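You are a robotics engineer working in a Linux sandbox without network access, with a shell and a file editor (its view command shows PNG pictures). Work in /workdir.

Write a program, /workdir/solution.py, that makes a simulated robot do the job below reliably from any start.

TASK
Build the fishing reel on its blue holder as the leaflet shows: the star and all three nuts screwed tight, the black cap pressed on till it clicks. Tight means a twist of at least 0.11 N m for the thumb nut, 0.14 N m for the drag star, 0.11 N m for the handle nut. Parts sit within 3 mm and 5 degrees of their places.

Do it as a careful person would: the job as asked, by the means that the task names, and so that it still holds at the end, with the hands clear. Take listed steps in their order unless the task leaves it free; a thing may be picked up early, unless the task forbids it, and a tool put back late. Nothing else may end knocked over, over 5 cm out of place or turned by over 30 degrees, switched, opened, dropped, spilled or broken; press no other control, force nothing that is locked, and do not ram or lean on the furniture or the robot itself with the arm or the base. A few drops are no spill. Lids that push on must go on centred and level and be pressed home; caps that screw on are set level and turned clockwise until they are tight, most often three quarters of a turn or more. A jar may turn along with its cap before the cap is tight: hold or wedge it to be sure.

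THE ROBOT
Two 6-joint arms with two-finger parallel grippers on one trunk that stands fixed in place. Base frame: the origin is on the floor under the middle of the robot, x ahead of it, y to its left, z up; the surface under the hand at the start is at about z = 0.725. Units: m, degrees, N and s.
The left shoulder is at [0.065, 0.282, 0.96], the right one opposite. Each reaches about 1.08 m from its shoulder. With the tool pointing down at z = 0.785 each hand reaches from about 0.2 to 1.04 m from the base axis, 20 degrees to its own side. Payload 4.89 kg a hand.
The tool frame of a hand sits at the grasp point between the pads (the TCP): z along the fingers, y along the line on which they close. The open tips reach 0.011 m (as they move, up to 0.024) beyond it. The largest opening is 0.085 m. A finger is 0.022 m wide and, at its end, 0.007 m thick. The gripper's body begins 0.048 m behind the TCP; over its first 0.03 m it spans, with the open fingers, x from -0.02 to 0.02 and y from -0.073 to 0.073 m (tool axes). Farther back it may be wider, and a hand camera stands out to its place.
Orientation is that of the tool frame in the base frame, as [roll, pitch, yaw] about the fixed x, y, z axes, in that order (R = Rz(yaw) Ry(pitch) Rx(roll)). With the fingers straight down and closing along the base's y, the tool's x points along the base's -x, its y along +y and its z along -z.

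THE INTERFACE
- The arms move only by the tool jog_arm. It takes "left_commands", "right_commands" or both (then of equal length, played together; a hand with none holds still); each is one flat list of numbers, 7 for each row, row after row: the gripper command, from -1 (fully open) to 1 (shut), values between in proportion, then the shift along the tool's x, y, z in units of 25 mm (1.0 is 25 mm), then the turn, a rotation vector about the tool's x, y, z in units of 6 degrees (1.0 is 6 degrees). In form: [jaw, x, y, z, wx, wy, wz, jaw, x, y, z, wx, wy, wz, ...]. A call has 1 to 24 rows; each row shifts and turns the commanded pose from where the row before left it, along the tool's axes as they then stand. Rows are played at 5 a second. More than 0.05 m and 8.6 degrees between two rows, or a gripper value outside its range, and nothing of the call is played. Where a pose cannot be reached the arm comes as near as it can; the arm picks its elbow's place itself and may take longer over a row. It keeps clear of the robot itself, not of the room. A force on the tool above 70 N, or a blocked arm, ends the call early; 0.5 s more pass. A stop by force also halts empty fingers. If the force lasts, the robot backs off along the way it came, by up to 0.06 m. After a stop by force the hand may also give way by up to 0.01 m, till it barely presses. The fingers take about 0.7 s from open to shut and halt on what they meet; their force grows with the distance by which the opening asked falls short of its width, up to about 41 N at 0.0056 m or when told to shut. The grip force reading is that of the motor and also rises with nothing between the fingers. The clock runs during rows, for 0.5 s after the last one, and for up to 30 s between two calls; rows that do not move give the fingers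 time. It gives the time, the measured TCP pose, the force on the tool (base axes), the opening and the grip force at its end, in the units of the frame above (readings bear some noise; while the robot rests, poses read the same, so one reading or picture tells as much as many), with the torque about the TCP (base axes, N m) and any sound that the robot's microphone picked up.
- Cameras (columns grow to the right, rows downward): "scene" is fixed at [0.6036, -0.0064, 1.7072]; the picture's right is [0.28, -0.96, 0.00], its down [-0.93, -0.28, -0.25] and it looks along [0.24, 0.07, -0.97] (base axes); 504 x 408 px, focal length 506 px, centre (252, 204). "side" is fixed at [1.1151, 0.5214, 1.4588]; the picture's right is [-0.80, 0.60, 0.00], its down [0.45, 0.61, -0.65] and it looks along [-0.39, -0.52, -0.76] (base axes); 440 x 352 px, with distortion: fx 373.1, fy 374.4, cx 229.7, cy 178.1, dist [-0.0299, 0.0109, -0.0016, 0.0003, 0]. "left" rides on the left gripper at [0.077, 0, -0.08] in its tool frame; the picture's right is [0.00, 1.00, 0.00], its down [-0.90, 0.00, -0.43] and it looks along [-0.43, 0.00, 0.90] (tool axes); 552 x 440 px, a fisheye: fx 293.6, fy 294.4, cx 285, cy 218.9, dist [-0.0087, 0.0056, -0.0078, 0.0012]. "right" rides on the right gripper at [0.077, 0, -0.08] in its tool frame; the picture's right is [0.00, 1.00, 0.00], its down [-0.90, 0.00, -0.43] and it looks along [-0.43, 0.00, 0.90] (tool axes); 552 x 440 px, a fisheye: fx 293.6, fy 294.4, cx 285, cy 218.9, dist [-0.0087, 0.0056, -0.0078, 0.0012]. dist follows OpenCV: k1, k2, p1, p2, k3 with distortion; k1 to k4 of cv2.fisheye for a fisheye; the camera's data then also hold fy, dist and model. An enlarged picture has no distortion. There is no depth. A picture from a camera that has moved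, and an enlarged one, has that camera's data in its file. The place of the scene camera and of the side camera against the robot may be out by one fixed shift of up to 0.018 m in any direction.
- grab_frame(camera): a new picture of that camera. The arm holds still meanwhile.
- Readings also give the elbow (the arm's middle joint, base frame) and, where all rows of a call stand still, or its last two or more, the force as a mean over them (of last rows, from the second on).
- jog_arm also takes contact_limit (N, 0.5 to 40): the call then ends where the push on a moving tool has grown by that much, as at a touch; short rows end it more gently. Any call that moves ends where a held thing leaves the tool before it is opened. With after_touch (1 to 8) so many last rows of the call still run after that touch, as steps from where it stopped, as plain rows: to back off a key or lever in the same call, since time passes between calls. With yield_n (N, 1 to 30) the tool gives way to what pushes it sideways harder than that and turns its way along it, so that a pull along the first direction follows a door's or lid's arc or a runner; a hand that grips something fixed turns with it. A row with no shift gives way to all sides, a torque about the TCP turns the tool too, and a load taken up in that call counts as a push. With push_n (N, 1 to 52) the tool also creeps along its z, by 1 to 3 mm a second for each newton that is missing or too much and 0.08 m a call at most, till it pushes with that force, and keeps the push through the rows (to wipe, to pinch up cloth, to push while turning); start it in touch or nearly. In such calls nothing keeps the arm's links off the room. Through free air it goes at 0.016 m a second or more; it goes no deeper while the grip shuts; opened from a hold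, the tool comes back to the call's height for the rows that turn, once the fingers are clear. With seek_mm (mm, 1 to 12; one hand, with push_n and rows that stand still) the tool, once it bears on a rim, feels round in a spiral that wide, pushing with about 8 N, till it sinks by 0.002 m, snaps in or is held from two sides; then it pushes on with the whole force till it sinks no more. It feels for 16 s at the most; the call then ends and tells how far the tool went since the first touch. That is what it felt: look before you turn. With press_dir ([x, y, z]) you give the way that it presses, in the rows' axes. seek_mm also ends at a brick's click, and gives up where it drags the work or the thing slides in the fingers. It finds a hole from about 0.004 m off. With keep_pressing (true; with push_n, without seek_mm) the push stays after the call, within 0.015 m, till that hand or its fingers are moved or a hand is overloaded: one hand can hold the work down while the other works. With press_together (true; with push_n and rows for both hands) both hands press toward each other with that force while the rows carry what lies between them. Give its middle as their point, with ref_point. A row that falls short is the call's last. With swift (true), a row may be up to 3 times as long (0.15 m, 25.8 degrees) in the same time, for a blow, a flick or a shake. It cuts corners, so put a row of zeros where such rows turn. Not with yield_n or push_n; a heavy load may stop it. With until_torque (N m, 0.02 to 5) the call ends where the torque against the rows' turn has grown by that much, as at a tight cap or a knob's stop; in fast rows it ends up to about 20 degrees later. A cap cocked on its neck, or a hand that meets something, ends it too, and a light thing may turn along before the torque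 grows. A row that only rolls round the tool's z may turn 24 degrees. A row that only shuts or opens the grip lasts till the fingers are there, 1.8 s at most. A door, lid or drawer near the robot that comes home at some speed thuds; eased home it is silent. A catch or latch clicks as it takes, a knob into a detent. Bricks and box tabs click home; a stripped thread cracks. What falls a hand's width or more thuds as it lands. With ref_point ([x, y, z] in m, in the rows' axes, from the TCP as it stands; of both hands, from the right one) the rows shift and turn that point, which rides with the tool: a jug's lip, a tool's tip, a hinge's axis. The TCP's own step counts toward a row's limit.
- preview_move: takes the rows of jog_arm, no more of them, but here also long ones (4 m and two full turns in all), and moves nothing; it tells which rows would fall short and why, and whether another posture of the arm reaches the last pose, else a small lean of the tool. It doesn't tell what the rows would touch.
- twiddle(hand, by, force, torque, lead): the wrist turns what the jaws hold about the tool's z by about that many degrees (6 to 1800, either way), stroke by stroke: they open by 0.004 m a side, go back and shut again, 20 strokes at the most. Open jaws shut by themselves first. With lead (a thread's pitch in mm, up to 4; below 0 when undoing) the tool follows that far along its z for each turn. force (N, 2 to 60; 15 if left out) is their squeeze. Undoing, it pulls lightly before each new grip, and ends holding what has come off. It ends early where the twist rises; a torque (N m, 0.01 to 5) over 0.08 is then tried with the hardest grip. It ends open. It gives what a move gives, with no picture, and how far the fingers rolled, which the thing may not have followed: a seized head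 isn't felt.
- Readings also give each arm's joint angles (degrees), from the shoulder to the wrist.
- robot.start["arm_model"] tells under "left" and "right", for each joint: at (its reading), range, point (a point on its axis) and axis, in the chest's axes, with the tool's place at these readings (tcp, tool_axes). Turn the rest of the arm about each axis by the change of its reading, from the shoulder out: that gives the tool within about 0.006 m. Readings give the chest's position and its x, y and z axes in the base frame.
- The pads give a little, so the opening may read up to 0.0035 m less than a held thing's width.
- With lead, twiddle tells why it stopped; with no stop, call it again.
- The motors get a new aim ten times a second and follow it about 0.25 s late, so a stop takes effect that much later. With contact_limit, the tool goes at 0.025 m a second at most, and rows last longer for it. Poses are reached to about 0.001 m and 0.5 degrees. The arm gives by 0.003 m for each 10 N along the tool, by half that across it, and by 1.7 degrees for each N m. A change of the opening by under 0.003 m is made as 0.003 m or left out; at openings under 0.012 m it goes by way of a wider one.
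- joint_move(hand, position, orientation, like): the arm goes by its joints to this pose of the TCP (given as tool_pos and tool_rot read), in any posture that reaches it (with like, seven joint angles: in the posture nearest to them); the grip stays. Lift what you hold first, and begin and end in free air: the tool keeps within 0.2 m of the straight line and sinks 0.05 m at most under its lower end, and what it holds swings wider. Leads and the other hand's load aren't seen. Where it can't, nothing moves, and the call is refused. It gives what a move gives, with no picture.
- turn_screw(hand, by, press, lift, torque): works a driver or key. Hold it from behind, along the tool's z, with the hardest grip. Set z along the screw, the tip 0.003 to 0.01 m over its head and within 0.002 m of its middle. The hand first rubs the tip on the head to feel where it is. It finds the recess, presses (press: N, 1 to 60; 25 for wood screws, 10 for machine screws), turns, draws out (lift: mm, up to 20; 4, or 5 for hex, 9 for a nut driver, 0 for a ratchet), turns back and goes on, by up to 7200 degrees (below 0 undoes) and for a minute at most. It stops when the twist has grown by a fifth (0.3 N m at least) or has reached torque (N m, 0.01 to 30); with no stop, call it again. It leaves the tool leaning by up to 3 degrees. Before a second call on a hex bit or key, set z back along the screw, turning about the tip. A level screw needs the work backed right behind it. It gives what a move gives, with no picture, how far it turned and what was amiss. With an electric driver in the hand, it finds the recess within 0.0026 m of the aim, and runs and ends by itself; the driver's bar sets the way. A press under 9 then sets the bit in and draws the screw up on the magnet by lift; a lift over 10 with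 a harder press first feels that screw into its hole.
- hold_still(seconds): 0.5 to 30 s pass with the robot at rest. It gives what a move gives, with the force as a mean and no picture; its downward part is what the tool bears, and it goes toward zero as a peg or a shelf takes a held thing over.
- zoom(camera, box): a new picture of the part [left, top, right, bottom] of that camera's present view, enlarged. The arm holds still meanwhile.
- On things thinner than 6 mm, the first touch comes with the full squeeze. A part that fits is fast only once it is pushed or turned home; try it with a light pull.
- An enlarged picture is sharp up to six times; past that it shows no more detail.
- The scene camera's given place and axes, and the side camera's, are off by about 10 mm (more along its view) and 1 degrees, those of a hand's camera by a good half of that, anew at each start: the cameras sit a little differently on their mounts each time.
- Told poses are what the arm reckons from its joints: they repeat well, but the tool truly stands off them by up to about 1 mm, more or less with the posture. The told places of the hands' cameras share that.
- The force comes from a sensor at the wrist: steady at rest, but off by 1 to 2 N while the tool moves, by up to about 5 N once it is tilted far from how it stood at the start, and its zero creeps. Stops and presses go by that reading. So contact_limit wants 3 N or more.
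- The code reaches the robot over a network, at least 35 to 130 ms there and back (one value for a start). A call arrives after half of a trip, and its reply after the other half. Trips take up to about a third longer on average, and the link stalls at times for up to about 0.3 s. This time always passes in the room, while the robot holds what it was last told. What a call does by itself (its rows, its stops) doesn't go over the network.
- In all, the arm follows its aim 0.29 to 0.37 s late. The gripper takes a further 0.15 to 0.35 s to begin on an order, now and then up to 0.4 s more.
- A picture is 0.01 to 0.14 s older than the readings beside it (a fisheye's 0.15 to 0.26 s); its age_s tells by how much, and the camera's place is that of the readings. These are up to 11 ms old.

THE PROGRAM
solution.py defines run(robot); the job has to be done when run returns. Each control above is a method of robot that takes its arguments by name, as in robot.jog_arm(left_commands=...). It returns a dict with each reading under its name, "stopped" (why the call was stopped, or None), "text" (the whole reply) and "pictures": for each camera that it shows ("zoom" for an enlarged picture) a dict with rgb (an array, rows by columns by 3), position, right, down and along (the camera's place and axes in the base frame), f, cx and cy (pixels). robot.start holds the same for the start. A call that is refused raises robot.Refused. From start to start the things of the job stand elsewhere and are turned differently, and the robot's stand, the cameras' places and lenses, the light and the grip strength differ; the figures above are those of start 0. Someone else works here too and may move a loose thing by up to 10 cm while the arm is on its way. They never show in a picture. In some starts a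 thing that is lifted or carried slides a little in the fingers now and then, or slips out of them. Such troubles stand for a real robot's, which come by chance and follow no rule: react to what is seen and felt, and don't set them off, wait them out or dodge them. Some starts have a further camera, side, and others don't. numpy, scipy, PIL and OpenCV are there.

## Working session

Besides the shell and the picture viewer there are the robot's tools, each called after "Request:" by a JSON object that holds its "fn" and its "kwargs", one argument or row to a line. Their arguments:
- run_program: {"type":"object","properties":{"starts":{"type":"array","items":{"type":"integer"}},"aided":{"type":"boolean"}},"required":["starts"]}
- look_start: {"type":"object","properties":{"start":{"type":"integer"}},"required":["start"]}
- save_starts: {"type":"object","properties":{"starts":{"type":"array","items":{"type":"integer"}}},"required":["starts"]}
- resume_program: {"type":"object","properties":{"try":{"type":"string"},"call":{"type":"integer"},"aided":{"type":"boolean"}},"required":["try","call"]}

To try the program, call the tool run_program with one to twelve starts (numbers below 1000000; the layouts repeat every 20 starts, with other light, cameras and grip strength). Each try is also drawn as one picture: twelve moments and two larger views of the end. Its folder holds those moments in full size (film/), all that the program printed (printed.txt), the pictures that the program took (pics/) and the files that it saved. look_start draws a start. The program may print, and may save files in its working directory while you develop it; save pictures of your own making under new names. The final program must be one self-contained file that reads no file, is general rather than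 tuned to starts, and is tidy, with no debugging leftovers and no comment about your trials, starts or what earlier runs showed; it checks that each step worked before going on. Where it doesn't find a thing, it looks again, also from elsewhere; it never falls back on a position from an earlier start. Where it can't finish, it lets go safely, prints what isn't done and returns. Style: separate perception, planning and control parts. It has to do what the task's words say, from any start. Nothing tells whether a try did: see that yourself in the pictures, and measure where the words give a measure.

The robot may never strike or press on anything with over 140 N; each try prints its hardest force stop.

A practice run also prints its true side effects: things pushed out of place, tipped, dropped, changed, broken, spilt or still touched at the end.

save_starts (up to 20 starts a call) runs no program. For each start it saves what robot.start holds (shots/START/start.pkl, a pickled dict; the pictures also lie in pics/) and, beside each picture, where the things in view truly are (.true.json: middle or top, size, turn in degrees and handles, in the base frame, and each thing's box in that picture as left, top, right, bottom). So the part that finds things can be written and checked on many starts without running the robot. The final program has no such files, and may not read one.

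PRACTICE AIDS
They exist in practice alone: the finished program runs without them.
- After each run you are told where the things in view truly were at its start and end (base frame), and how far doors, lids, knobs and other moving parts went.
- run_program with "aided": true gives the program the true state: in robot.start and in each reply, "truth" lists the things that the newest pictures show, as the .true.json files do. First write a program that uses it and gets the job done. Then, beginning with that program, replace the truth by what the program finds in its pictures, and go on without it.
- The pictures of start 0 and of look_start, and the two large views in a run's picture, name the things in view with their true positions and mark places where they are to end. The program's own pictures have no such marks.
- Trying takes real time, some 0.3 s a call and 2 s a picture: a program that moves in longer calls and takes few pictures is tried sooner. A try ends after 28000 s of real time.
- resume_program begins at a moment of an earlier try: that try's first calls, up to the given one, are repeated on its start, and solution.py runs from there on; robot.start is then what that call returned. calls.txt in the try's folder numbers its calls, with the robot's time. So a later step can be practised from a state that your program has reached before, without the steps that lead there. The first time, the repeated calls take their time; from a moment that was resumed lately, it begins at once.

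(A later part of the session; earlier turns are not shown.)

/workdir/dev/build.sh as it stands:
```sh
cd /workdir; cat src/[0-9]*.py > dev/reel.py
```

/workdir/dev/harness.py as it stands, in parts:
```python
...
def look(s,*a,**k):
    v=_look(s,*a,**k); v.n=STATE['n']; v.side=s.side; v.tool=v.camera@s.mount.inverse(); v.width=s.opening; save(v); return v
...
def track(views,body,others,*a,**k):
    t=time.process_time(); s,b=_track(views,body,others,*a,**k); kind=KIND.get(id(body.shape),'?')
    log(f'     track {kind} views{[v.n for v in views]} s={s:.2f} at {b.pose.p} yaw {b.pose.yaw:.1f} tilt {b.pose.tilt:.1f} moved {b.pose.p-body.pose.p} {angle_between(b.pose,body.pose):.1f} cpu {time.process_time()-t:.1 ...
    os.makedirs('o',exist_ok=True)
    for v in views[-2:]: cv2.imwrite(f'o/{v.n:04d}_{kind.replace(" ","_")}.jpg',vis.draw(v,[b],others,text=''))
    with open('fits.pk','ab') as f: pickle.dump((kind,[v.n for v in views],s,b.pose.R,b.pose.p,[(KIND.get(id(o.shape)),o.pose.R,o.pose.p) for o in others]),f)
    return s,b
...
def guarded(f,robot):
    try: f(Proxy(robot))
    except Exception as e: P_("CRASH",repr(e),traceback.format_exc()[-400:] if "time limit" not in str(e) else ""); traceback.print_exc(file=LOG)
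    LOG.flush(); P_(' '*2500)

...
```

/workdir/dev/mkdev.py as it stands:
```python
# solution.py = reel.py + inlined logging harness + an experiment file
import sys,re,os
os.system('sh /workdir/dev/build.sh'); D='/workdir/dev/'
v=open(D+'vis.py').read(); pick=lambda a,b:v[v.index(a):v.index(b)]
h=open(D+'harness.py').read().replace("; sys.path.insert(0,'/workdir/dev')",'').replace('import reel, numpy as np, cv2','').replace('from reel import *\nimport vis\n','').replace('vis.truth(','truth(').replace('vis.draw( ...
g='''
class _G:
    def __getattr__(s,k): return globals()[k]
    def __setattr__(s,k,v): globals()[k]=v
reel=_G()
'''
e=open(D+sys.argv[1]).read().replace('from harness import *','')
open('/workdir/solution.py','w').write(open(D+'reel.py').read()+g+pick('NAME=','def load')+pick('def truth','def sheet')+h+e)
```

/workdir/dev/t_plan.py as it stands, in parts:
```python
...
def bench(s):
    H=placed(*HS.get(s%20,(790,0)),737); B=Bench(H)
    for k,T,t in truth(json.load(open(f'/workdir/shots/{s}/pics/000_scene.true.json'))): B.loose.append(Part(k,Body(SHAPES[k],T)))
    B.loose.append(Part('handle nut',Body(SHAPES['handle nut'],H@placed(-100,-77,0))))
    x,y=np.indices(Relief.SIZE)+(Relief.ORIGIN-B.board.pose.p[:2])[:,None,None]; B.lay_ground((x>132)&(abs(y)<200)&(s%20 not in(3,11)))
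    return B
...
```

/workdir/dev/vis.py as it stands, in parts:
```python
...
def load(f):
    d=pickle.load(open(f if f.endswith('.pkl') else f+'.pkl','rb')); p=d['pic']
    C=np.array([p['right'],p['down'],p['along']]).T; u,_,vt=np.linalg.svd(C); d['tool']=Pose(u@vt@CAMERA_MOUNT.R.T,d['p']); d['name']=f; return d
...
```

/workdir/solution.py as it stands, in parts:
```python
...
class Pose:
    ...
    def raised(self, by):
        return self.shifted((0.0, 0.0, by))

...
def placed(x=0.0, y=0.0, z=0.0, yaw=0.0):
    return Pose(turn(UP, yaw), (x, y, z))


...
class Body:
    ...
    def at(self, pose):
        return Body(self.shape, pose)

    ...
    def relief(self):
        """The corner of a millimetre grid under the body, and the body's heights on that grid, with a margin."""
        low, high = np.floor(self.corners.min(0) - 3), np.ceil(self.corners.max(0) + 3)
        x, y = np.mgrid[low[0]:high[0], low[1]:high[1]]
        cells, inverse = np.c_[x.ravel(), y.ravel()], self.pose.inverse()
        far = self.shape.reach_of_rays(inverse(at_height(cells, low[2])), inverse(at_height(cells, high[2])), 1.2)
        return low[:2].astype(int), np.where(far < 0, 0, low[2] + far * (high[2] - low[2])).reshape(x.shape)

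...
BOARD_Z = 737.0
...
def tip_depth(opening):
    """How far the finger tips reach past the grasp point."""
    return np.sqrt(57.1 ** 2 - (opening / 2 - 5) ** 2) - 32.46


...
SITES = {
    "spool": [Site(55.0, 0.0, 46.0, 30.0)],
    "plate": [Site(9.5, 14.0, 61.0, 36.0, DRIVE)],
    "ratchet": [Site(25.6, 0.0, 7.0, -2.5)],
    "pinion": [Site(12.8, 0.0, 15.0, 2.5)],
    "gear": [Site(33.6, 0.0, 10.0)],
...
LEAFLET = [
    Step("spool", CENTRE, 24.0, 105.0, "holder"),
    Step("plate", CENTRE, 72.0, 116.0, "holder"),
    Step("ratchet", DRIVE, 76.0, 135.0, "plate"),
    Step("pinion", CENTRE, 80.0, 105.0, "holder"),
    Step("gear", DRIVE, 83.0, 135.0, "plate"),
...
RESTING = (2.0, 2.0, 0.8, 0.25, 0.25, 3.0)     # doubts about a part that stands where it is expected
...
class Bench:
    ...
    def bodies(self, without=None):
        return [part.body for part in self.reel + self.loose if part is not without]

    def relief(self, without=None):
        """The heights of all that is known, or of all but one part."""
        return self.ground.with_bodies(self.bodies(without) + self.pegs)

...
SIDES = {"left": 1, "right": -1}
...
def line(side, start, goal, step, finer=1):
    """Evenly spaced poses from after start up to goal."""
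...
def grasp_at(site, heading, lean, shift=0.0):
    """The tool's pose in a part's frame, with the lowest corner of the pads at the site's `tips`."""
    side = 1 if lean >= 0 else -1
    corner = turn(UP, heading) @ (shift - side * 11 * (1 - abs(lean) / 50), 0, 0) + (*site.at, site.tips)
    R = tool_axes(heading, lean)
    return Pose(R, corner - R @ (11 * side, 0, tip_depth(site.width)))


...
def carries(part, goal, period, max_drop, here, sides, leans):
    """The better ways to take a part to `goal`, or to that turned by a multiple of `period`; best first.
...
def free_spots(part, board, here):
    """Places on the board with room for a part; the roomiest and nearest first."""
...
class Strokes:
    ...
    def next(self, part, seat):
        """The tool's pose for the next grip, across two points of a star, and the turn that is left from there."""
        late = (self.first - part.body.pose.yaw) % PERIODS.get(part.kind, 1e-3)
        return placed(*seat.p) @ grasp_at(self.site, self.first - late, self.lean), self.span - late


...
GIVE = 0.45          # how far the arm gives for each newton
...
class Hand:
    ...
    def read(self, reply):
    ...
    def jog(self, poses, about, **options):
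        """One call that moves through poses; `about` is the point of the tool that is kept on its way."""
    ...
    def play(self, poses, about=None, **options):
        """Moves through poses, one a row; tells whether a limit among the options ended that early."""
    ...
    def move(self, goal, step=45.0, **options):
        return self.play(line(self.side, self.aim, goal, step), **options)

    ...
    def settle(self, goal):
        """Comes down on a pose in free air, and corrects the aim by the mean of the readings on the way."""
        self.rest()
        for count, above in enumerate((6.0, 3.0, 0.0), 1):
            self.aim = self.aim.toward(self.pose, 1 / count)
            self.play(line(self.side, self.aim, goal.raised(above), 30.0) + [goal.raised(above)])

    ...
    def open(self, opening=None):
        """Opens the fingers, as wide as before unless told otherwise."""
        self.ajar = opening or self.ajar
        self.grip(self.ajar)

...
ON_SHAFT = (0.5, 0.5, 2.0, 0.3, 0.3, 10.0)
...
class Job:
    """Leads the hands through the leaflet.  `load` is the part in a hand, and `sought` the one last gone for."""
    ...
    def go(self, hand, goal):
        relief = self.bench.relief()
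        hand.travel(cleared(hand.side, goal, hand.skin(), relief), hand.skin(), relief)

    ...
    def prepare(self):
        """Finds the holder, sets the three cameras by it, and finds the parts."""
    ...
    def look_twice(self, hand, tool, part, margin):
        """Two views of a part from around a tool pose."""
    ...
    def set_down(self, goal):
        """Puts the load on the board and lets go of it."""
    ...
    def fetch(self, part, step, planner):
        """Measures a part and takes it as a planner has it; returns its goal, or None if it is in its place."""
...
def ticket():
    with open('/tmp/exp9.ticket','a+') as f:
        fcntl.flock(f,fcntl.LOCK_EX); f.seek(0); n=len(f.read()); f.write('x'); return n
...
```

```bash
cd /workdir; for s in 161 167 168 174; do echo "== $s"; grep -v '^ *$' runs/026_start$s/printed.txt | grep -v -E "forget|searched" | cut -c1-150 | head -22; done
```

```text
== 161
[0 t0 0s] plan 2 [2, 7, 14, 15]
[132 t194 295s]  feel_round True
[159 t235 369s] DROP ratchet 8/12 [780.  36. 921.] holder [790.  -0. 735.]
[162 t241 376s] Step 3, ratchet: nothing is between the fingers
[189 t261 418s] anyhow ratchet views[186, 189] s=0.35 foot [ 773. -203.  751.] at [ 765. -199.  761.] tilt 90 cpu 7
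[196 t277 444s] anyhow ratchet views[193, 196] s=0.39 foot [ 917. -264.  725.] at [ 907. -254.  760.] tilt 78 cpu 7
[203 t298 475s] anyhow ratchet views[201, 203] s=0.36 foot [893. 330. 725.] at [895. 331. 743.] tilt 63 cpu 6
[210 t319 506s] anyhow ratchet views[208, 210] s=0.45 foot [864.  -0. 735.] at [856.  -9. 762.] tilt 90 cpu 9
[216 t338 535s] anyhow ratchet views[214, 216] s=0.30 foot [ 844. -126.  779.] at [ 843. -128.  791.] tilt 90 cpu 7
[223 t359 569s] anyhow ratchet views[221, 223] s=0.39 foot [799.  45. 746.] at [806.  48. 757.] tilt 91 cpu 7
[231 t381 622s] anyhow ratchet views[228, 231] s=0.61 foot [790.  -0. 814.] at [780.  36. 816.] tilt 3 cpu 14
[436 t703 1130s] DROP carbon washer 15/18 [774.  15. 919.] holder [790.  -0. 736.]
[439 t709 1136s] Step 8, carbon washer: nothing is between the fingers
[465 t729 1171s] anyhow carbon washer views[463, 465] s=0.00 foot [889. 329. 725.] at [897. 319. 720.] tilt 73 cpu 3
[473 t748 1195s] anyhow carbon washer views[470, 473] s=0.93 foot [ 914. -262.  725.] at [ 910. -259.  720.] tilt 88 cpu 4
[479 t762 1221s] anyhow carbon washer views[476, 479] s=0.54 foot [864.  -0. 736.] at [847. -18. 758.] tilt 69 cpu 8
[485 t780 1245s] anyhow carbon washer views[483, 485] s=0.27 foot [ 846. -126.  779.] at [ 840. -120.  792.] tilt 90 cpu 6
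[492 t795 1278s] anyhow carbon washer views[489, 492] s=0.18 foot [ 844. -147.  768.] at [ 844. -159.  767.] tilt 0 cpu 7
[497 t808 1321s] anyhow carbon washer views[495, 497] s=0.65 foot [790.  -0. 814.] at [775.  16. 815.] tilt 0 cpu 12
[516 t852 1392s] Step 8, carbon washer: nothing is between the fingers
[543 t874 1446s] anyhow carbon washer views[540, 543] s=0.35 foot [ 914. -262.  725.] at [ 910. -261.  739.] tilt 90 cpu 6
[550 t894 1471s] anyhow carbon washer views[548, 550] s=0.57 foot [889. 329. 725.] at [912. 308. 722.] tilt 76 cpu 4
== 167
[0 t0 0s] plan 0 [5, 13, 14, 15]
[174 t266 367s] Step 4, pinion: the pinion is not where it was
[198 t286 404s] anyhow pinion views[195, 198] s=0.81 foot [ 831. -207.  737.] at [ 831. -206.  743.] tilt 0 cpu 6
[229 t336 483s] Step 4, pinion: the pinion does not sit in its place
[302 t457 674s] DROP carbon washer 12/14 [ 882. -105.  921.] holder [ 890. -100.  735.]
[305 t462 680s] Step 6, carbon washer: nothing is between the fingers
[336 t497 730s] anyhow carbon washer views[334, 336] s=0.45 foot [941. 282. 725.] at [951. 300. 740.] tilt 55 cpu 5
[342 t510 753s] anyhow carbon washer views[339, 342] s=0.36 foot [994. 229. 725.] at [989. 225. 741.] tilt 91 cpu 5
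[349 t528 778s] anyhow carbon washer views[347, 349] s=0.68 foot [1083. -118.  746.] at [1078. -104.  750.] tilt 45 cpu 5
[349 t528 778s] Step 6, carbon washer: the carbon washer cannot be taken as it lies
[372 t552 826s] anyhow carbon washer views[370, 372] s=0.45 foot [941. 284. 725.] at [945. 294. 745.] tilt 71 cpu 6
[377 t566 843s] anyhow carbon washer views[375, 377] s=0.37 foot [994. 229. 725.] at [989. 225. 740.] tilt 89 cpu 4
[384 t583 865s] anyhow carbon washer views[382, 384] s=0.68 foot [1083. -118.  746.] at [1076. -105.  752.] tilt 41 cpu 5
[384 t583 865s] Step 6, carbon washer: the carbon washer cannot be taken as it lies
[408 t608 899s] anyhow carbon washer views[405, 408] s=0.47 foot [941. 284. 725.] at [951. 300. 741.] tilt 55 cpu 5
[413 t620 921s] anyhow carbon washer views[411, 413] s=0.37 foot [994. 229. 725.] at [990. 225. 740.] tilt 89 cpu 5
[420 t639 948s] anyhow carbon washer views[418, 420] s=0.75 foot [1083. -118.  746.] at [1075. -104.  752.] tilt 44 cpu 5
[420 t639 948s] Step 6, carbon washer: the carbon washer cannot be taken as it lies
[443 t663 982s] anyhow carbon washer views[441, 443] s=0.29 foot [941. 282. 725.] at [957. 271. 740.] tilt 90 cpu 5
[448 t675 998s] anyhow carbon washer views[446, 448] s=0.40 foot [994. 229. 725.] at [983. 225. 741.] tilt 91 cpu 4
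[455 t693 1021s] anyhow carbon washer views[453, 455] s=0.78 foot [1083. -118.  746.] at [1081. -102.  747.] tilt 44 cpu 5
[463 t710 1048s] anyhow carbon washer views[459, 463] s=0.65 foot [ 964. -100.  735.] at [ 941. -119.  762.] tilt 87 cpu 8
== 168
[0 t0 0s] plan 8 [2, 5, 13, 16]
[150 t231 343s] DROP ratchet 3/13 [815.  90. 788.] holder [841. -49. 737.]
[153 t237 350s] Step 3, ratchet: nothing is between the fingers
[177 t257 394s] anyhow ratchet views[175, 177] s=0.73 foot [816.  90. 737.] at [816.  90. 739.] tilt 0 cpu 7
[309 t474 730s] DROP carbon washer 4/14 [758. 101. 782.] holder [841. -49. 736.]
[312 t479 735s] Step 6, carbon washer: nothing is between the fingers
[337 t499 769s] anyhow carbon washer views[334, 337] s=0.79 foot [760. 100. 737.] at [759. 101. 736.] tilt 0 cpu 5
[357 t542 838s] Step 6, carbon washer: nothing is between the fingers
[382 t562 877s] anyhow carbon washer views[379, 382] s=0.83 foot [760. 104. 737.] at [759. 105. 737.] tilt 0 cpu 5
[403 t605 946s] Step 6, carbon washer: nothing is between the fingers
[427 t624 988s] anyhow carbon washer views[425, 427] s=0.83 foot [757. 109. 737.] at [756. 109. 736.] tilt 0 cpu 5
[448 t668 1062s] Step 6, carbon washer: nothing is between the fingers
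[473 t690 1107s] anyhow carbon washer views[471, 473] s=0.80 foot [757. 122. 737.] at [757. 124. 736.] tilt 0 cpu 5
[493 t732 1175s] Step 6, carbon washer: nothing is between the fingers
[518 t752 1232s] anyhow carbon washer views[515, 518] s=0.83 foot [755. 127. 737.] at [754. 128. 736.] tilt 0 cpu 6
[539 t798 1312s] Step 6, carbon washer: nothing is between the fingers
[563 t817 1353s] anyhow carbon washer views[561, 563] s=0.84 foot [755. 127. 737.] at [754. 128. 736.] tilt 0 cpu 5
[584 t861 1420s] Step 6, carbon washer: nothing is between the fingers
[608 t880 1470s] anyhow carbon washer views[606, 608] s=0.83 foot [752. 127. 737.] at [753. 129. 736.] tilt 0 cpu 6
[629 t930 1545s] Step 6, carbon washer: nothing is between the fingers
[653 t949 1595s] anyhow carbon washer views[651, 653] s=0.82 foot [755. 129. 737.] at [754. 129. 737.] tilt 0 cpu 6
[671 t994 1672s] Step 6, carbon washer: the right arm did not get there: stopped in row 1 (right hand): the held thing left the tool; the commanded po
== 174
[0 t0 0s] plan 7 [4, 8, 9, 14]
[217 t326 501s] DROP gear 15/16 [891.  30. 925.] holder [890.  50. 737.]
[220 t331 507s] Step 5, gear: nothing is between the fingers
[370 t539 856s] DROP steel washer 4/14 [811. 146. 787.] holder [890.  50. 737.]
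[373 t545 862s] Step 9, steel washer: nothing is between the fingers
[394 t564 897s] anyhow steel washer views[392, 394] s=0.81 foot [812. 146. 737.] at [812. 145. 739.] tilt 0 cpu 7
[412 t602 966s] Step 9, steel washer: nothing is between the fingers
[433 t622 1009s] anyhow steel washer views[431, 433] s=0.70 foot [809. 136. 737.] at [812. 136. 738.] tilt 0 cpu 7
[454 t665 1087s] Step 9, steel washer: nothing is between the fingers
[475 t684 1135s] anyhow steel washer views[473, 475] s=0.77 foot [812. 133. 737.] at [813. 134. 738.] tilt 0 cpu 8
[495 t725 1207s] Step 9, steel washer: nothing is between the fingers
[517 t747 1270s] anyhow steel washer views[514, 517] s=0.79 foot [812. 128. 737.] at [814. 128. 739.] tilt 0 cpu 8
[536 t790 1355s] Step 9, steel washer: nothing is between the fingers
[557 t809 1397s] anyhow steel washer views[555, 557] s=0.79 foot [814. 133. 737.] at [817. 133. 739.] tilt 0 cpu 8
[576 t851 1466s] Step 9, steel washer: nothing is between the fingers
[598 t873 1515s] anyhow steel washer views[595, 598] s=0.82 foot [814. 131. 737.] at [818. 130. 739.] tilt 0 cpu 8
[618 t918 1593s] Step 9, steel washer: nothing is between the fingers
[640 t939 1653s] anyhow steel washer views[637, 640] s=0.79 foot [856. 136. 737.] at [858. 136. 739.] tilt 0 cpu 9
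[646 t958 1677s] anyhow thumb nut views[644, 646] s=0.64 foot [881. 130. 737.] at [881. 130. 745.] tilt 0 cpu 7
[665 t996 1743s] Step 9, steel washer: nothing is between the fingers
[687 t1017 1784s] anyhow steel washer views[684, 687] s=0.77 foot [856. 136. 737.] at [859. 135. 739.] tilt 0 cpu 9
[704 t1057 1838s] Step 9, steel washer: the left arm did not get there: stopped in row 1 (left hand): the held thing left the tool; the commanded pose
```

```bash
cd /workdir; awk '$1>=160 && $1<=186 || /##/ || /track/' runs/026_start171/log.txt | grep -A60 "DROP" | cut -c1-260 | head -50
```

```text
## DROP plate 1/16 [849. 172. 825.] holder [790. -49. 735.]
 166 t251 +2s l jog3 p[849.0 172.4 824.6] r[-179.9 3.0 154.7] F[0.0 0.1 0.1] T[-0.02 -0.02 -0.01] w21.5 g0 
 167 t254 +8s l jog6 p[848.9 172.4 824.6] r[-179.8 3.0 154.7] F[0.2 -0.2 0.1] T[0.01 0.04 -0.02] w9.5 g45 
 168 zoom left
     track plate views[168] s=0.35 at [849.3  196.2  752.33] yaw 0.6 tilt 0.1 moved [ -0.11   0.05 -11.06] 0.5 cpu 0.1
 169 t257 +18s l jog10 p[792.4 -69.2 826.9] r[178.0 2.8 155.0] F[1.8 13.4 9.0] T[0.97 -0.16 -0.02] w10.5 g45 
 170 t258 +7s l jog2 p[792.6 -69.7 826.9] r[178.7 3.0 154.7] F[3.1 17.4 16.8] T[1.11 -0.27 -0.04] w10.7 g45 
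 171 t259 +7s l jog2 p[791.7 -71.0 826.9] r[178.6 3.4 154.7] F[3.1 17.9 24.8] T[1.21 -0.37 -0.05] w11.2 g45 
 172 t261 +9s l jog11 p[790.3 -70.4 827.1] r[178.2 2.6 154.7] F[0.3 5.5 1.1] T[0.3 0.06 -0.02] w10.0 g45 {'contact_limit': 6.0} stopped in row 4 (left hand): the force on the tool changed by as much as was asked; the commanded pose now lies on the row's line, 
 173 t262 +7s l jog1 p[790.4 -70.3 827.1] r[178.1 2.6 154.7] F[0.5 5.0 0.7] T[0.27 0.04 -0.02] w10.0 g45 
 174 zoom left
     track plate views[174] s=0.10 at [791.49 -44.21 766.81] yaw 0.6 tilt 2.0 moved [0.05 0.15 0.01] 0.4 cpu 0.1
## descend plate True at [  1.22   5.11 -42.21] hand [  0.77   3.   -43.08]
 175 t264 +14s l jog1 p[790.3 -70.5 827.2] r[177.5 2.6 154.7] F[0.0 0.8 0.0] T[-0.03 -0.01 -0.01] w18.7 g0 
 176 zoom left
     track plate views[176] s=0.12 at [790.47 -49.35 809.21] yaw -3.0 tilt 0.0 moved [0.25 0.11 0.21] 3.1 cpu 0.1
 177 t266 +6s l jog4 p[790.2 -69.8 923.1] r[178.6 2.9 154.8] F[0.0 0.1 -0.1] T[-0.01 -0.02 -0.02] w18.7 g0 
## DO 2 ratchet call 177 real 444
 178 t278 +8s l jog18 p[431.7 430.1 999.3] r[-179.9 0.0 180.0] F[0.3 0.1 0.3] T[-0.01 0.02 -0.03] w18.7 g0 
 179 t279 +1s r jog1 p[429.2 -429.5 999.4] r[-179.9 0.2 -180.0] F[-0.9 0.2 -0.2] T[-0.03 -0.12 -0.03] w34.5 g0 
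 180 t283 +3s r jog15 p[790.6 -73.1 913.6] r[-179.9 0.1 -180.0] F[-0.7 -0.3 0.3] T[0.05 -0.1 0.0] w34.5 g0 
 181 t284 +1s r jog1 p[790.6 -73.2 913.6] r[-179.9 0.1 -180.0] F[-0.6 0.0 0.3] T[-0.01 -0.07 0.0] w34.5 g0 
 182 zoom right
 183 t287 +2s r jog10 p[790.5 -73.3 913.5] r[179.8 -0.1 -119.9] F[-0.3 1.0 0.0] T[-0.15 -0.04 0.01] w34.5 g0 
 184 zoom right
     track holder views[182, 184] s=0.11 at [790.64 -51.61 734.67] yaw 0.6 tilt 0.0 moved [ 0.46 -2.19 -0.17] 0.5 cpu 0.3
## Step 3, ratchet: the holder is not where it was
 185 t289 +1s r jog1 p[790.5 -73.3 913.6] r[179.8 -0.1 -120.0] F[-0.6 1.1 -0.2] T[-0.15 -0.07 0.01] w34.5 g0 
 186 t290 +1s r jog1 p[790.4 -73.4 924.2] r[179.8 0.0 -120.0] F[-1.2 0.8 -0.6] T[-0.11 -0.16 -0.03] w34.5 g0 
## DO 2 ratchet call 188 real 481
     track holder views[192, 194] s=0.12 at [790.13 -52.66 734.75] yaw 0.8 tilt 0.0 moved [-0.51 -1.05  0.08] 0.2 cpu 0.3
## Step 3, ratchet: the holder is not where it was
## DO 2 ratchet call 198 real 521
     track holder views[202, 204] s=0.12 at [789.54 -52.81 734.89] yaw 1.0 tilt 0.0 moved [-0.59 -0.16  0.14] 0.2 cpu 0.3
## Step 3, ratchet: the holder is not where it was
## DO 2 ratchet call 208 real 564
     track holder views[212, 214] s=0.11 at [789.2  -52.61 735.09] yaw 1.2 tilt 0.0 moved [-0.34  0.2   0.2 ] 0.1 cpu 0.3
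## Step 3, ratchet: the holder is not where it was
## DO 2 ratchet call 218 real 600
     track holder views[222, 225] s=0.12 at [789.83 -52.91 735.04] yaw 1.9 tilt 0.0 moved [ 0.63 -0.29 -0.05] 0.7 cpu 0.3
## Step 3, ratchet: the holder is not where it was
## DO 2 ratchet call 229 real 628
     track holder views[233, 236] s=0.12 at [789.49 -52.65 735.  ] yaw 1.4 tilt 0.1 moved [-0.34  0.25 -0.03] 0.4 cpu 0.3
## Step 3, ratchet: the holder is not where it was
## DO 2 ratchet call 240 real 656
     track holder views[244, 246] s=0.12 at [789.55 -52.8  734.98] yaw 1.5 tilt 0.1 moved [ 0.06 -0.14 -0.02] 0.0 cpu 0.3
## Step 3, ratchet: the holder is not where it was
## DO 2 ratchet call 250 real 693
     track holder views[254, 257] s=0.13 at [789.55 -52.8  734.89] yaw 2.0 tilt 0.1 moved [-0.01 -0.01 -0.08] 0.5 cpu 0.3
## Step 3, ratchet: the holder is not where it was
```

View /workdir/runs/026_start171/film.png

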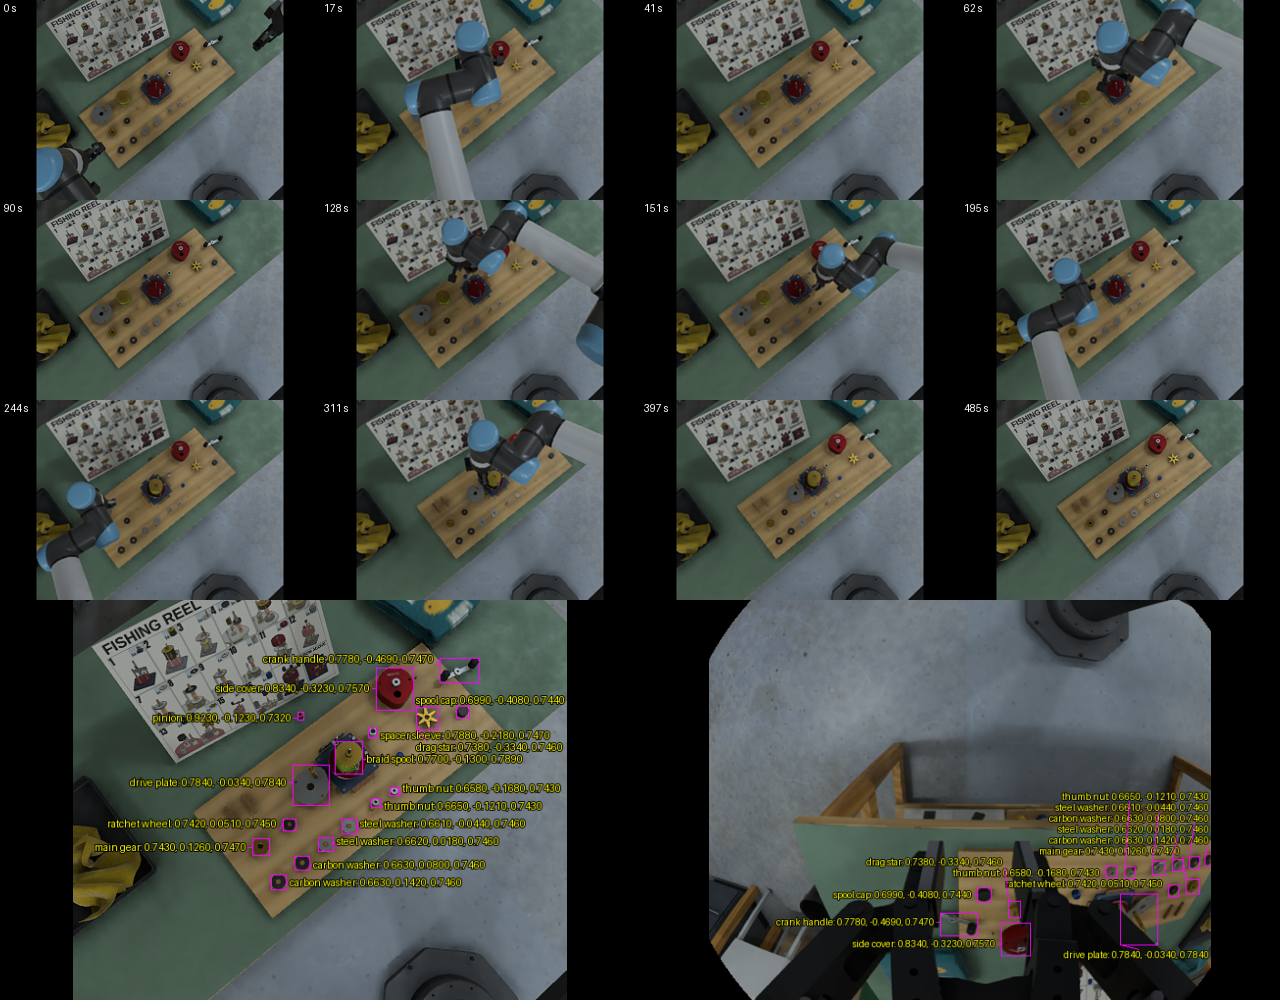

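```bash
cd /workdir; f(){ awk -v a=$2 -v b=$3 '{ if ($1+0>0) n=$1+0; if (n>=a && n<=b) print }' runs/026_start$1/log.txt | cut -c1-230; }; f 168 345 357; echo; f 168 664 672; echo; f 163 672 680; echo; f 174 403 412
```

```text
 345 t526 +4s r jog17 p[758.6 100.7 781.8] r[179.5 0.2 132.1] F[0.0 0.1 -0.4] T[-0.02 0.01 0.01] w38.9 g0 
 346 t527 +1s r jog1 p[758.7 100.6 782.2] r[179.5 0.2 132.2] F[0.2 -0.1 -0.1] T[0.0 0.04 0.01] w38.9 g0 
 347 zoom right
 348 t530 +2s r jog10 p[759.6 101.2 770.9] r[-179.8 -0.2 -168.0] F[-0.2 -0.6 0.0] T[0.08 -0.01 0.0] w38.9 g0 
 349 t531 +1s r jog1 p[759.6 101.2 771.0] r[-179.8 -0.2 -168.1] F[-0.4 -0.2 -0.2] T[0.02 -0.04 0.0] w38.9 g0 
 350 zoom right
     track carbon washer views[347, 350] s=0.70 at [760.12 101.44 737.58] yaw 1.9 tilt 0.2 moved [0.75 0.86 2.07] 0.0 cpu 0.2
 351 t534 +2s r jog3 p[760.3 101.4 778.6] r[180.0 0.3 -163.1] F[0.4 -0.1 -0.3] T[0.01 0.08 -0.01] w38.9 g0 
 352 t535 +1s r jog2 p[760.3 101.5 777.6] r[180.0 0.3 -163.1] F[0.2 -0.1 -0.3] T[0.01 0.05 0.0] w38.9 g0 
 353 t536 +1s r jog2 p[759.5 101.0 774.8] r[180.0 0.3 -163.1] F[0.2 -0.6 0.0] T[0.1 0.04 0.0] w38.9 g0 
 354 t537 +1s r jog2 p[759.7 101.1 772.0] r[180.0 0.3 -163.1] F[0.2 -0.1 -0.1] T[0.01 0.05 0.0] w38.9 g0 
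 355 t539 +5s r jog4 p[759.4 101.3 760.6] r[180.0 0.3 -163.1] F[-0.2 -0.4 0.9] T[0.07 -0.03 0.0] w38.9 g0 {'contact_limit': 6.0} stopped in row 4 (right hand): the force on the tool changed by as much as was asked; the commanded p
 356 t541 +13s r jog1 p[760.0 101.3 763.8] r[-179.8 0.0 -163.1] F[-1.8 -1.1 6.9] T[0.06 0.03 0.0] w0.0 g19 
 357 t542 +10s r jog3 p[760.0 101.3 763.8] r[-179.8 0.0 -163.1] F[-1.3 -1.4 6.8] T[0.1 0.08 0.01] w0.0 g19 
## Step 6, carbon washer: nothing is between the fingers

 664 t984 +2s r jog10 p[759.3 131.1 779.7] r[179.9 0.0 -161.6] F[-0.7 -0.5 0.4] T[0.04 -0.06 0.0] w38.9 g0 
 665 zoom right
     track carbon washer views[663, 665] s=0.78 at [754.98 130.3  737.27] yaw -12.1 tilt 0.2 moved [1.05 1.11 1.65] 0.1 cpu 0.2
 666 t987 +3s r jog3 p[755.5 130.2 781.7] r[-179.6 0.1 -162.0] F[0.4 -0.2 0.0] T[0.0 0.07 -0.02] w38.9 g0 
 667 t988 +1s r jog2 p[755.5 130.1 781.6] r[-179.6 0.1 -162.0] F[-0.1 -0.2 0.0] T[0.01 0.01 -0.02] w38.9 g0 
 668 t990 +1s r jog2 p[754.7 130.6 778.9] r[179.9 -0.1 -162.0] F[0.1 -0.3 0.3] T[0.04 0.04 -0.02] w38.9 g0 
 669 t991 +1s r jog2 p[754.5 130.7 775.9] r[179.9 -0.1 -162.0] F[0.1 -0.3 0.7] T[0.02 0.04 -0.01] w38.9 g0 
 670 t992 +5s r jog4 p[755.3 130.7 760.4] r[179.9 0.1 -162.1] F[0.0 -0.6 4.2] T[0.03 -0.07 -0.03] w38.9 g0 {'contact_limit': 6.0}
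 671 t994 +9s r jog1 p[755.1 131.0 763.8] r[180.0 0.1 -162.1] F[-0.8 -0.4 1.6] T[0.01 -0.03 -0.01] w0.0 g19  stopped in row 1 (right hand): the held thing left the tool; the commanded pose is now the measured one
## Step 6, carbon washer: the right arm did not get there: stopped in row 1 (right hand): the held thing left the tool; the commanded pose is now the measured one
## Stopped: the right arm did not get there: stopped in row 1 (right hand): the held thing left the tool; the commanded pose is now the measured one.  Not done: carbon washer, steel washer, carbon washer, steel washer, sleeve, cov
 672 t995 +8s r jog1 p[755.2 130.9 763.8] r[180.0 0.1 -162.1] F[-0.2 -0.6 -0.1] T[0.02 -0.05 -0.01] w38.9 g0 

 672 t942 +1s r jog1 p[746.8 21.8 771.7] r[-179.9 0.1 146.9] F[0.3 -0.5 0.5] T[0.07 0.06 0.0] w39.2 g0 
 673 zoom right
     track carbon washer views[670, 673] s=0.73 at [747.36  22.06 736.89] yaw -3.3 tilt 0.2 moved [0.   0.26 0.03] 0.0 cpu 0.2
 674 t946 +3s r jog3 p[747.7 21.9 778.1] r[179.7 0.3 146.4] F[-0.2 -0.4 -0.8] T[0.04 -0.02 -0.01] w39.2 g0 
 675 t947 +1s r jog2 p[747.7 21.9 778.0] r[179.7 0.3 146.4] F[-0.3 -0.2 -0.9] T[0.01 -0.03 -0.02] w39.2 g0 
 676 t948 +1s r jog2 p[746.6 21.7 775.0] r[-179.9 0.1 146.9] F[0.0 0.0 -0.1] T[-0.01 0.01 -0.01] w39.2 g0 
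 677 t949 +1s r jog2 p[747.0 21.9 771.6] r[-179.9 0.1 146.9] F[1.2 -0.3 -0.1] T[0.02 0.19 0.0] w39.2 g0 
 678 t950 +3s r jog4 p[747.0 21.9 759.7] r[-179.9 0.1 146.9] F[0.3 0.0 0.9] T[0.02 0.1 -0.01] w39.2 g0 {'contact_limit': 6.0}
 679 t952 +13s r jog1 p[746.9 21.8 763.0] r[-179.9 0.0 146.5] F[0.2 -0.1 -0.9] T[0.02 0.04 -0.01] w0.0 g32  stops so far: 1, the hardest at 70 N stopped in row 1 (right hand): the force on the tool passed its limit at 70 N (the re
## Step 8, carbon washer: the right arm did not get there: stopped in row 1 (right hand): the force on the tool passed its limit at 70 N (the readings are from after the stop); the commanded pose is now the measured one
 680 t953 +4s r jog1 p[747.0 21.8 763.3] r[-180.0 0.0 146.5] F[0.5 -0.5 -0.5] T[0.06 0.09 0.0] w38.9 g0  stops so far: 1, the hardest at 70 N

 403 t590 +2s l jog10 p[809.8 144.8 775.0] r[-179.9 11.7 170.8] F[-0.2 0.0 0.6] T[0.0 0.03 0.0] w38.9 g0 
 404 t591 +1s l jog1 p[809.8 144.8 775.1] r[-179.9 11.7 170.9] F[-0.4 -0.1 0.4] T[0.01 0.01 0.01] w38.9 g0 
 405 zoom left
     track steel washer views[402, 405] s=0.77 at [812.49 144.74 737.87] yaw 10.9 tilt 0.2 moved [ 0.22  0.2  -0.07] 0.1 cpu 0.3
 406 t594 +2s l jog3 p[809.7 144.8 780.3] r[179.5 12.2 170.7] F[-0.2 0.3 -0.2] T[-0.05 0.0 -0.01] w38.9 g0 
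 407 t596 +1s l jog2 p[809.6 144.7 779.1] r[-179.9 11.7 170.9] F[-0.2 -0.3 0.1] T[0.03 0.01 0.0] w38.9 g0 
 408 t597 +1s l jog2 p[810.8 145.6 777.4] r[-179.9 11.8 170.9] F[-0.2 -0.1 0.4] T[0.02 0.01 0.01] w38.9 g0 
 409 t598 +1s l jog2 p[810.8 145.6 773.8] r[-179.9 11.8 170.9] F[-0.3 -0.1 0.1] T[0.02 -0.02 0.02] w38.9 g0 
 410 t599 +4s l jog4 p[810.2 145.8 762.3] r[-179.9 11.8 170.9] F[0.0 0.1 4.2] T[0.0 0.03 0.01] w38.9 g0 {'contact_limit': 6.0}
 411 t601 +14s l jog1 p[810.2 145.1 765.2] r[-180.0 11.8 170.8] F[-1.9 -0.2 9.3] T[0.0 0.12 0.0] w0.0 g26 
 412 t602 +13s l jog3 p[810.2 145.1 765.2] r[-180.0 11.8 170.8] F[-2.1 -0.1 9.0] T[0.02 0.09 0.0] w0.0 g26 
## Step 9, steel washer: nothing is between the fingers
```

```bash
cd /workdir; for d in runs/025_start1{06,20,22,24,27,29,33,34,36,37}; do grep -B4 -E "## take (carbon|steel) washer" $d/log.txt | grep -oE "w[0-9.]+ g[1-9][0-9]" | tr '\n' ' '; echo; done; f(){ awk -v a=$2 -v b=$3 '{ if ($1+0>0) n=$1+0; if (n>=a && n<=b) print }' runs/026_start$1/log.txt | cut -c1-200; }; f 165 398 407; echo; f 179 409 417; ls runs/026_start165/o | grep -E "^04[0-1]|^039"
```

```text
w29.6 g25 w30.0 g25 w30.0 g25 w28.9 g25 
w30.0 g27 w28.9 g28 w29.6 g27 w29.6 g27 
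w29.5 g40 w30.1 g40 w30.1 g40 w29.2 g40 
w30.1 g36 w29.0 g37 w29.0 g36 w29.7 g37 
w30.0 g42 w29.1 g42 w30.0 g42 w29.7 g42 
w29.6 g29 w28.9 g29 w30.0 g29 w29.3 g28 
w29.5 g35 w29.5 g35 w29.5 g35 w30.1 g35 
w30.0 g28 w29.1 g29 w29.7 g29 w29.7 g28 
w30.0 g40 w29.7 g40 w29.7 g40 w29.7 g40 
w29.9 g39 w29.2 g39 w29.6 g39 w29.6 g39 
 398 t661 +3s l jog10 p[713.4 33.8 780.3] r[-174.9 28.7 171.0] F[-0.6 0.3 1.1] T[0.02 -0.06 -0.01] w39.2 g0 
 399 t662 +1s l jog1 p[713.3 33.8 780.2] r[-174.9 28.7 171.0] F[-0.6 0.2 1.0] T[0.04 -0.07 0.0] w39.2 g0 
 400 zoom left
     track steel washer views[397, 400] s=0.90 at [724.16  29.97 742.47] yaw 163.7 tilt 23.1 moved [ 0.    0.07 -0.03] 1.5 cpu 0.3
 401 t666 +4s l jog5 p[711.4 35.9 781.6] r[178.5 23.2 152.6] F[-0.6 0.1 0.6] T[0.05 -0.09 0.01] w39.2 g0 
 402 t667 +2s l jog2 p[711.2 35.8 782.5] r[179.2 23.0 153.0] F[-1.0 0.2 0.3] T[0.04 -0.17 0.0] w39.2 g0 
 403 t669 +1s l jog2 p[711.2 35.4 778.9] r[178.7 22.8 152.7] F[-0.9 -0.4 1.2] T[0.11 -0.08 0.03] w39.2 g0 
 404 t670 +1s l jog2 p[711.4 35.7 776.0] r[178.7 22.8 152.8] F[-0.7 0.0 1.1] T[0.05 -0.06 0.02] w39.2 g0 
 405 t671 +1s l jog4 p[715.6 33.7 766.3] r[178.7 22.8 152.8] F[-0.7 0.1 0.9] T[0.02 -0.1 0.0] w39.2 g0 {'contact_limit': 6.0}
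 406 t673 +8s l jog1 p[715.4 33.6 766.7] r[178.7 22.8 153.3] F[-1.2 0.3 1.8] T[0.01 -0.11 0.0] w0.0 g19 
 407 t675 +9s l jog3 p[715.4 33.6 766.7] r[178.7 22.8 153.3] F[-1.3 0.1 1.8] T[0.03 -0.16 0.01] w0.0 g20 
## Step 7, steel washer: nothing is between the fingers

 409 t596 +1s l jog1 p[729.6 113.1 781.0] r[-167.7 -20.5 -111.9] F[2.0 -0.7 0.3] T[0.15 0.28 -0.07] w38.9 g0 
 410 zoom left
     track steel washer views[407, 410] s=0.83 at [732.73 108.17 741.45] yaw 178.3 tilt 21.4 moved [-0.93 -0.12 -0.32] 1.8 cpu 0.3
 411 t600 +3s l jog3 p[727.1 115.1 784.5] r[-167.8 -17.8 -109.8] F[2.0 -0.2 0.6] T[0.11 0.31 -0.07] w38.9 g0 
 412 t601 +1s l jog2 p[727.0 115.5 783.7] r[-167.8 -17.8 -109.7] F[2.4 -0.1 0.6] T[0.09 0.35 -0.1] w38.9 g0 
 413 t602 +1s l jog2 p[727.5 115.6 780.5] r[-167.9 -17.9 -109.7] F[2.2 -0.4 0.6] T[0.12 0.32 -0.06] w38.9 g0 
 414 t603 +1s l jog2 p[727.4 115.4 777.6] r[-167.8 -17.8 -109.7] F[2.1 -0.4 1.1] T[0.15 0.31 -0.06] w38.9 g0 
 415 t604 +1s l jog4 p[728.4 111.5 767.1] r[-167.9 -17.8 -109.7] F[2.3 -1.2 0.5] T[0.23 0.34 -0.06] w38.9 g0 {'contact_limit': 6.0}
 416 t606 +7s l jog1 p[728.4 111.6 767.8] r[-167.8 -17.9 -110.2] F[2.3 -0.4 1.8] T[0.11 0.37 -0.09] w0.0 g34 
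 417 t607 +14s l jog3 p[728.4 111.6 767.8] r[-167.8 -17.9 -110.2] F[2.1 -0.8 2.2] T[0.17 0.32 -0.07] w0.0 g34 
## Step 9, steel washer: nothing is between the fingers
0391_holder.jpg
0394_holder.jpg
0397_steel_washer.jpg
0400_steel_washer.jpg
```

```bash
cd /workdir/dev
cat > exp10.py <<'E'
from harness import *
def ticket():
    with open('/tmp/exp9.ticket','a+') as f:
        fcntl.flock(f,fcntl.LOCK_EX); f.seek(0); n=len(f.read()); f.write('x'); return n
# (ajar, force on the board (negative: hover in mm), openings asked, lean)
V=[(36,1,[28.5],0),(36,-0.6,[28.5],0),(36,-0.6,[0],0),(36,4,[28.5],0),(36,-1.2,[28.5],0),(36,12,[28.5],0),(36,1,[31,28,25,0],0),(36,1,[28.5],15),(36,-0.6,[28.5],15),(36,-1.2,[0],0)]
def main(robot):
    STATE['limit']=1500; n=ticket(); J=Job(robot); J.prepare(); B=J.bench
    kind=('steel washer','carbon washer')[n%2]; part=min((p for p in B.loose if p.kind==kind),key=lambda p:abs(p.body.pose.p[1]-B.board.pose.p[1]))
    step=next(s for s in LEAFLET if s.kind==kind)
    def planner(bench,part,step,sides=SIDES):
        here=bench.relief(part); spot=next(free_spots(part,bench.board.pose,here))
        return carries(part,spot,10.0,7.0,here,sides,(0,))[0]
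    goal=J.fetch(part,step,planner); h=J.load.hand; J.set_down(goal); part.body=part.body.at(placed(*part.body.pose.p[:2],BOARD_Z))
    site=SITES[kind][0]; heading=h.aim.yaw+180
    for ajar,force,asks,lean in V[::(1,-1)[n//2%2]]:
        h.open(ajar); T=lambda:placed(*part.body.pose.p[:2],BOARD_Z)@grasp_at(replace(site,tips=0.0),heading,lean)
        views=J.look_twice(h,T().raised(10),part,30.0); s,b=track(views,part.body,B.bodies(part),RESTING,(22,22,1)); part.body=b; tool=T()
        J.go(h,tool.raised(14)); h.settle(tool.raised(3)); f0=h.force[2]
        h.move(h.aim.raised(-7),1.0,contact_limit=5.0); h.aim=h.pose; h.play([h.aim]*2); z=h.pose.p[2]; f=h.force[2]-f0
        if f<2: h.move(h.aim.raised(-2)); z=h.pose.p[2]; f=h.force[2]-f0
        ext=tip_depth(30)-tip_depth(ajar)
        want=z+ext+(-GIVE*force if force>0 else -force); h.play([h.aim.raised(want-h.aim.p[2])]*2)
        out=f'{kind[:2]} a{ajar} F{force} lean{lean} s{s:.2f} touch {z-tool.p[2]:.1f}/{f:.1f} set {h.pose.p[2]-z:.1f}/{h.force[2]-f0:.1f}'
        for a in asks:
            h.asked=a; st=h.jog([h.aim],None); out+=f' | ask{a} w{h.opening:.1f} g{h.squeeze:.0f} z{h.pose.p[2]-z:.1f} F{h.force[2]-f0:.1f}'+(' STOP' if st else '')
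        h.aim=h.pose; h.jog(line(h.side,h.aim,h.aim.raised(12),3.0),None); h.aim=h.aim.raised(12); out+=f' | up w{h.opening:.1f} g{h.squeeze:.0f}'
        v=h.look(part.body.corners,15.0); s,b=track([v],part.body.at(part.body.pose.raised(6)),[],ON_SHAFT,(2,2,8)); out+=f' seen {s:.2f} z{b.pose.p[2]-part.body.pose.p[2]:.1f} t{b.pose.tilt:.0f}'
        P_(out,flush=True)
        h.move(h.aim.raised(-11),3.0); h.open(39); h.move(h.aim.raised(20))
def run(robot): guarded(main,robot)
E
rm -f /tmp/exp9.ticket; python3 mkdev.py exp10.py; cd ..; python3 -m py_compile solution.py
```

```text
(no output)
```

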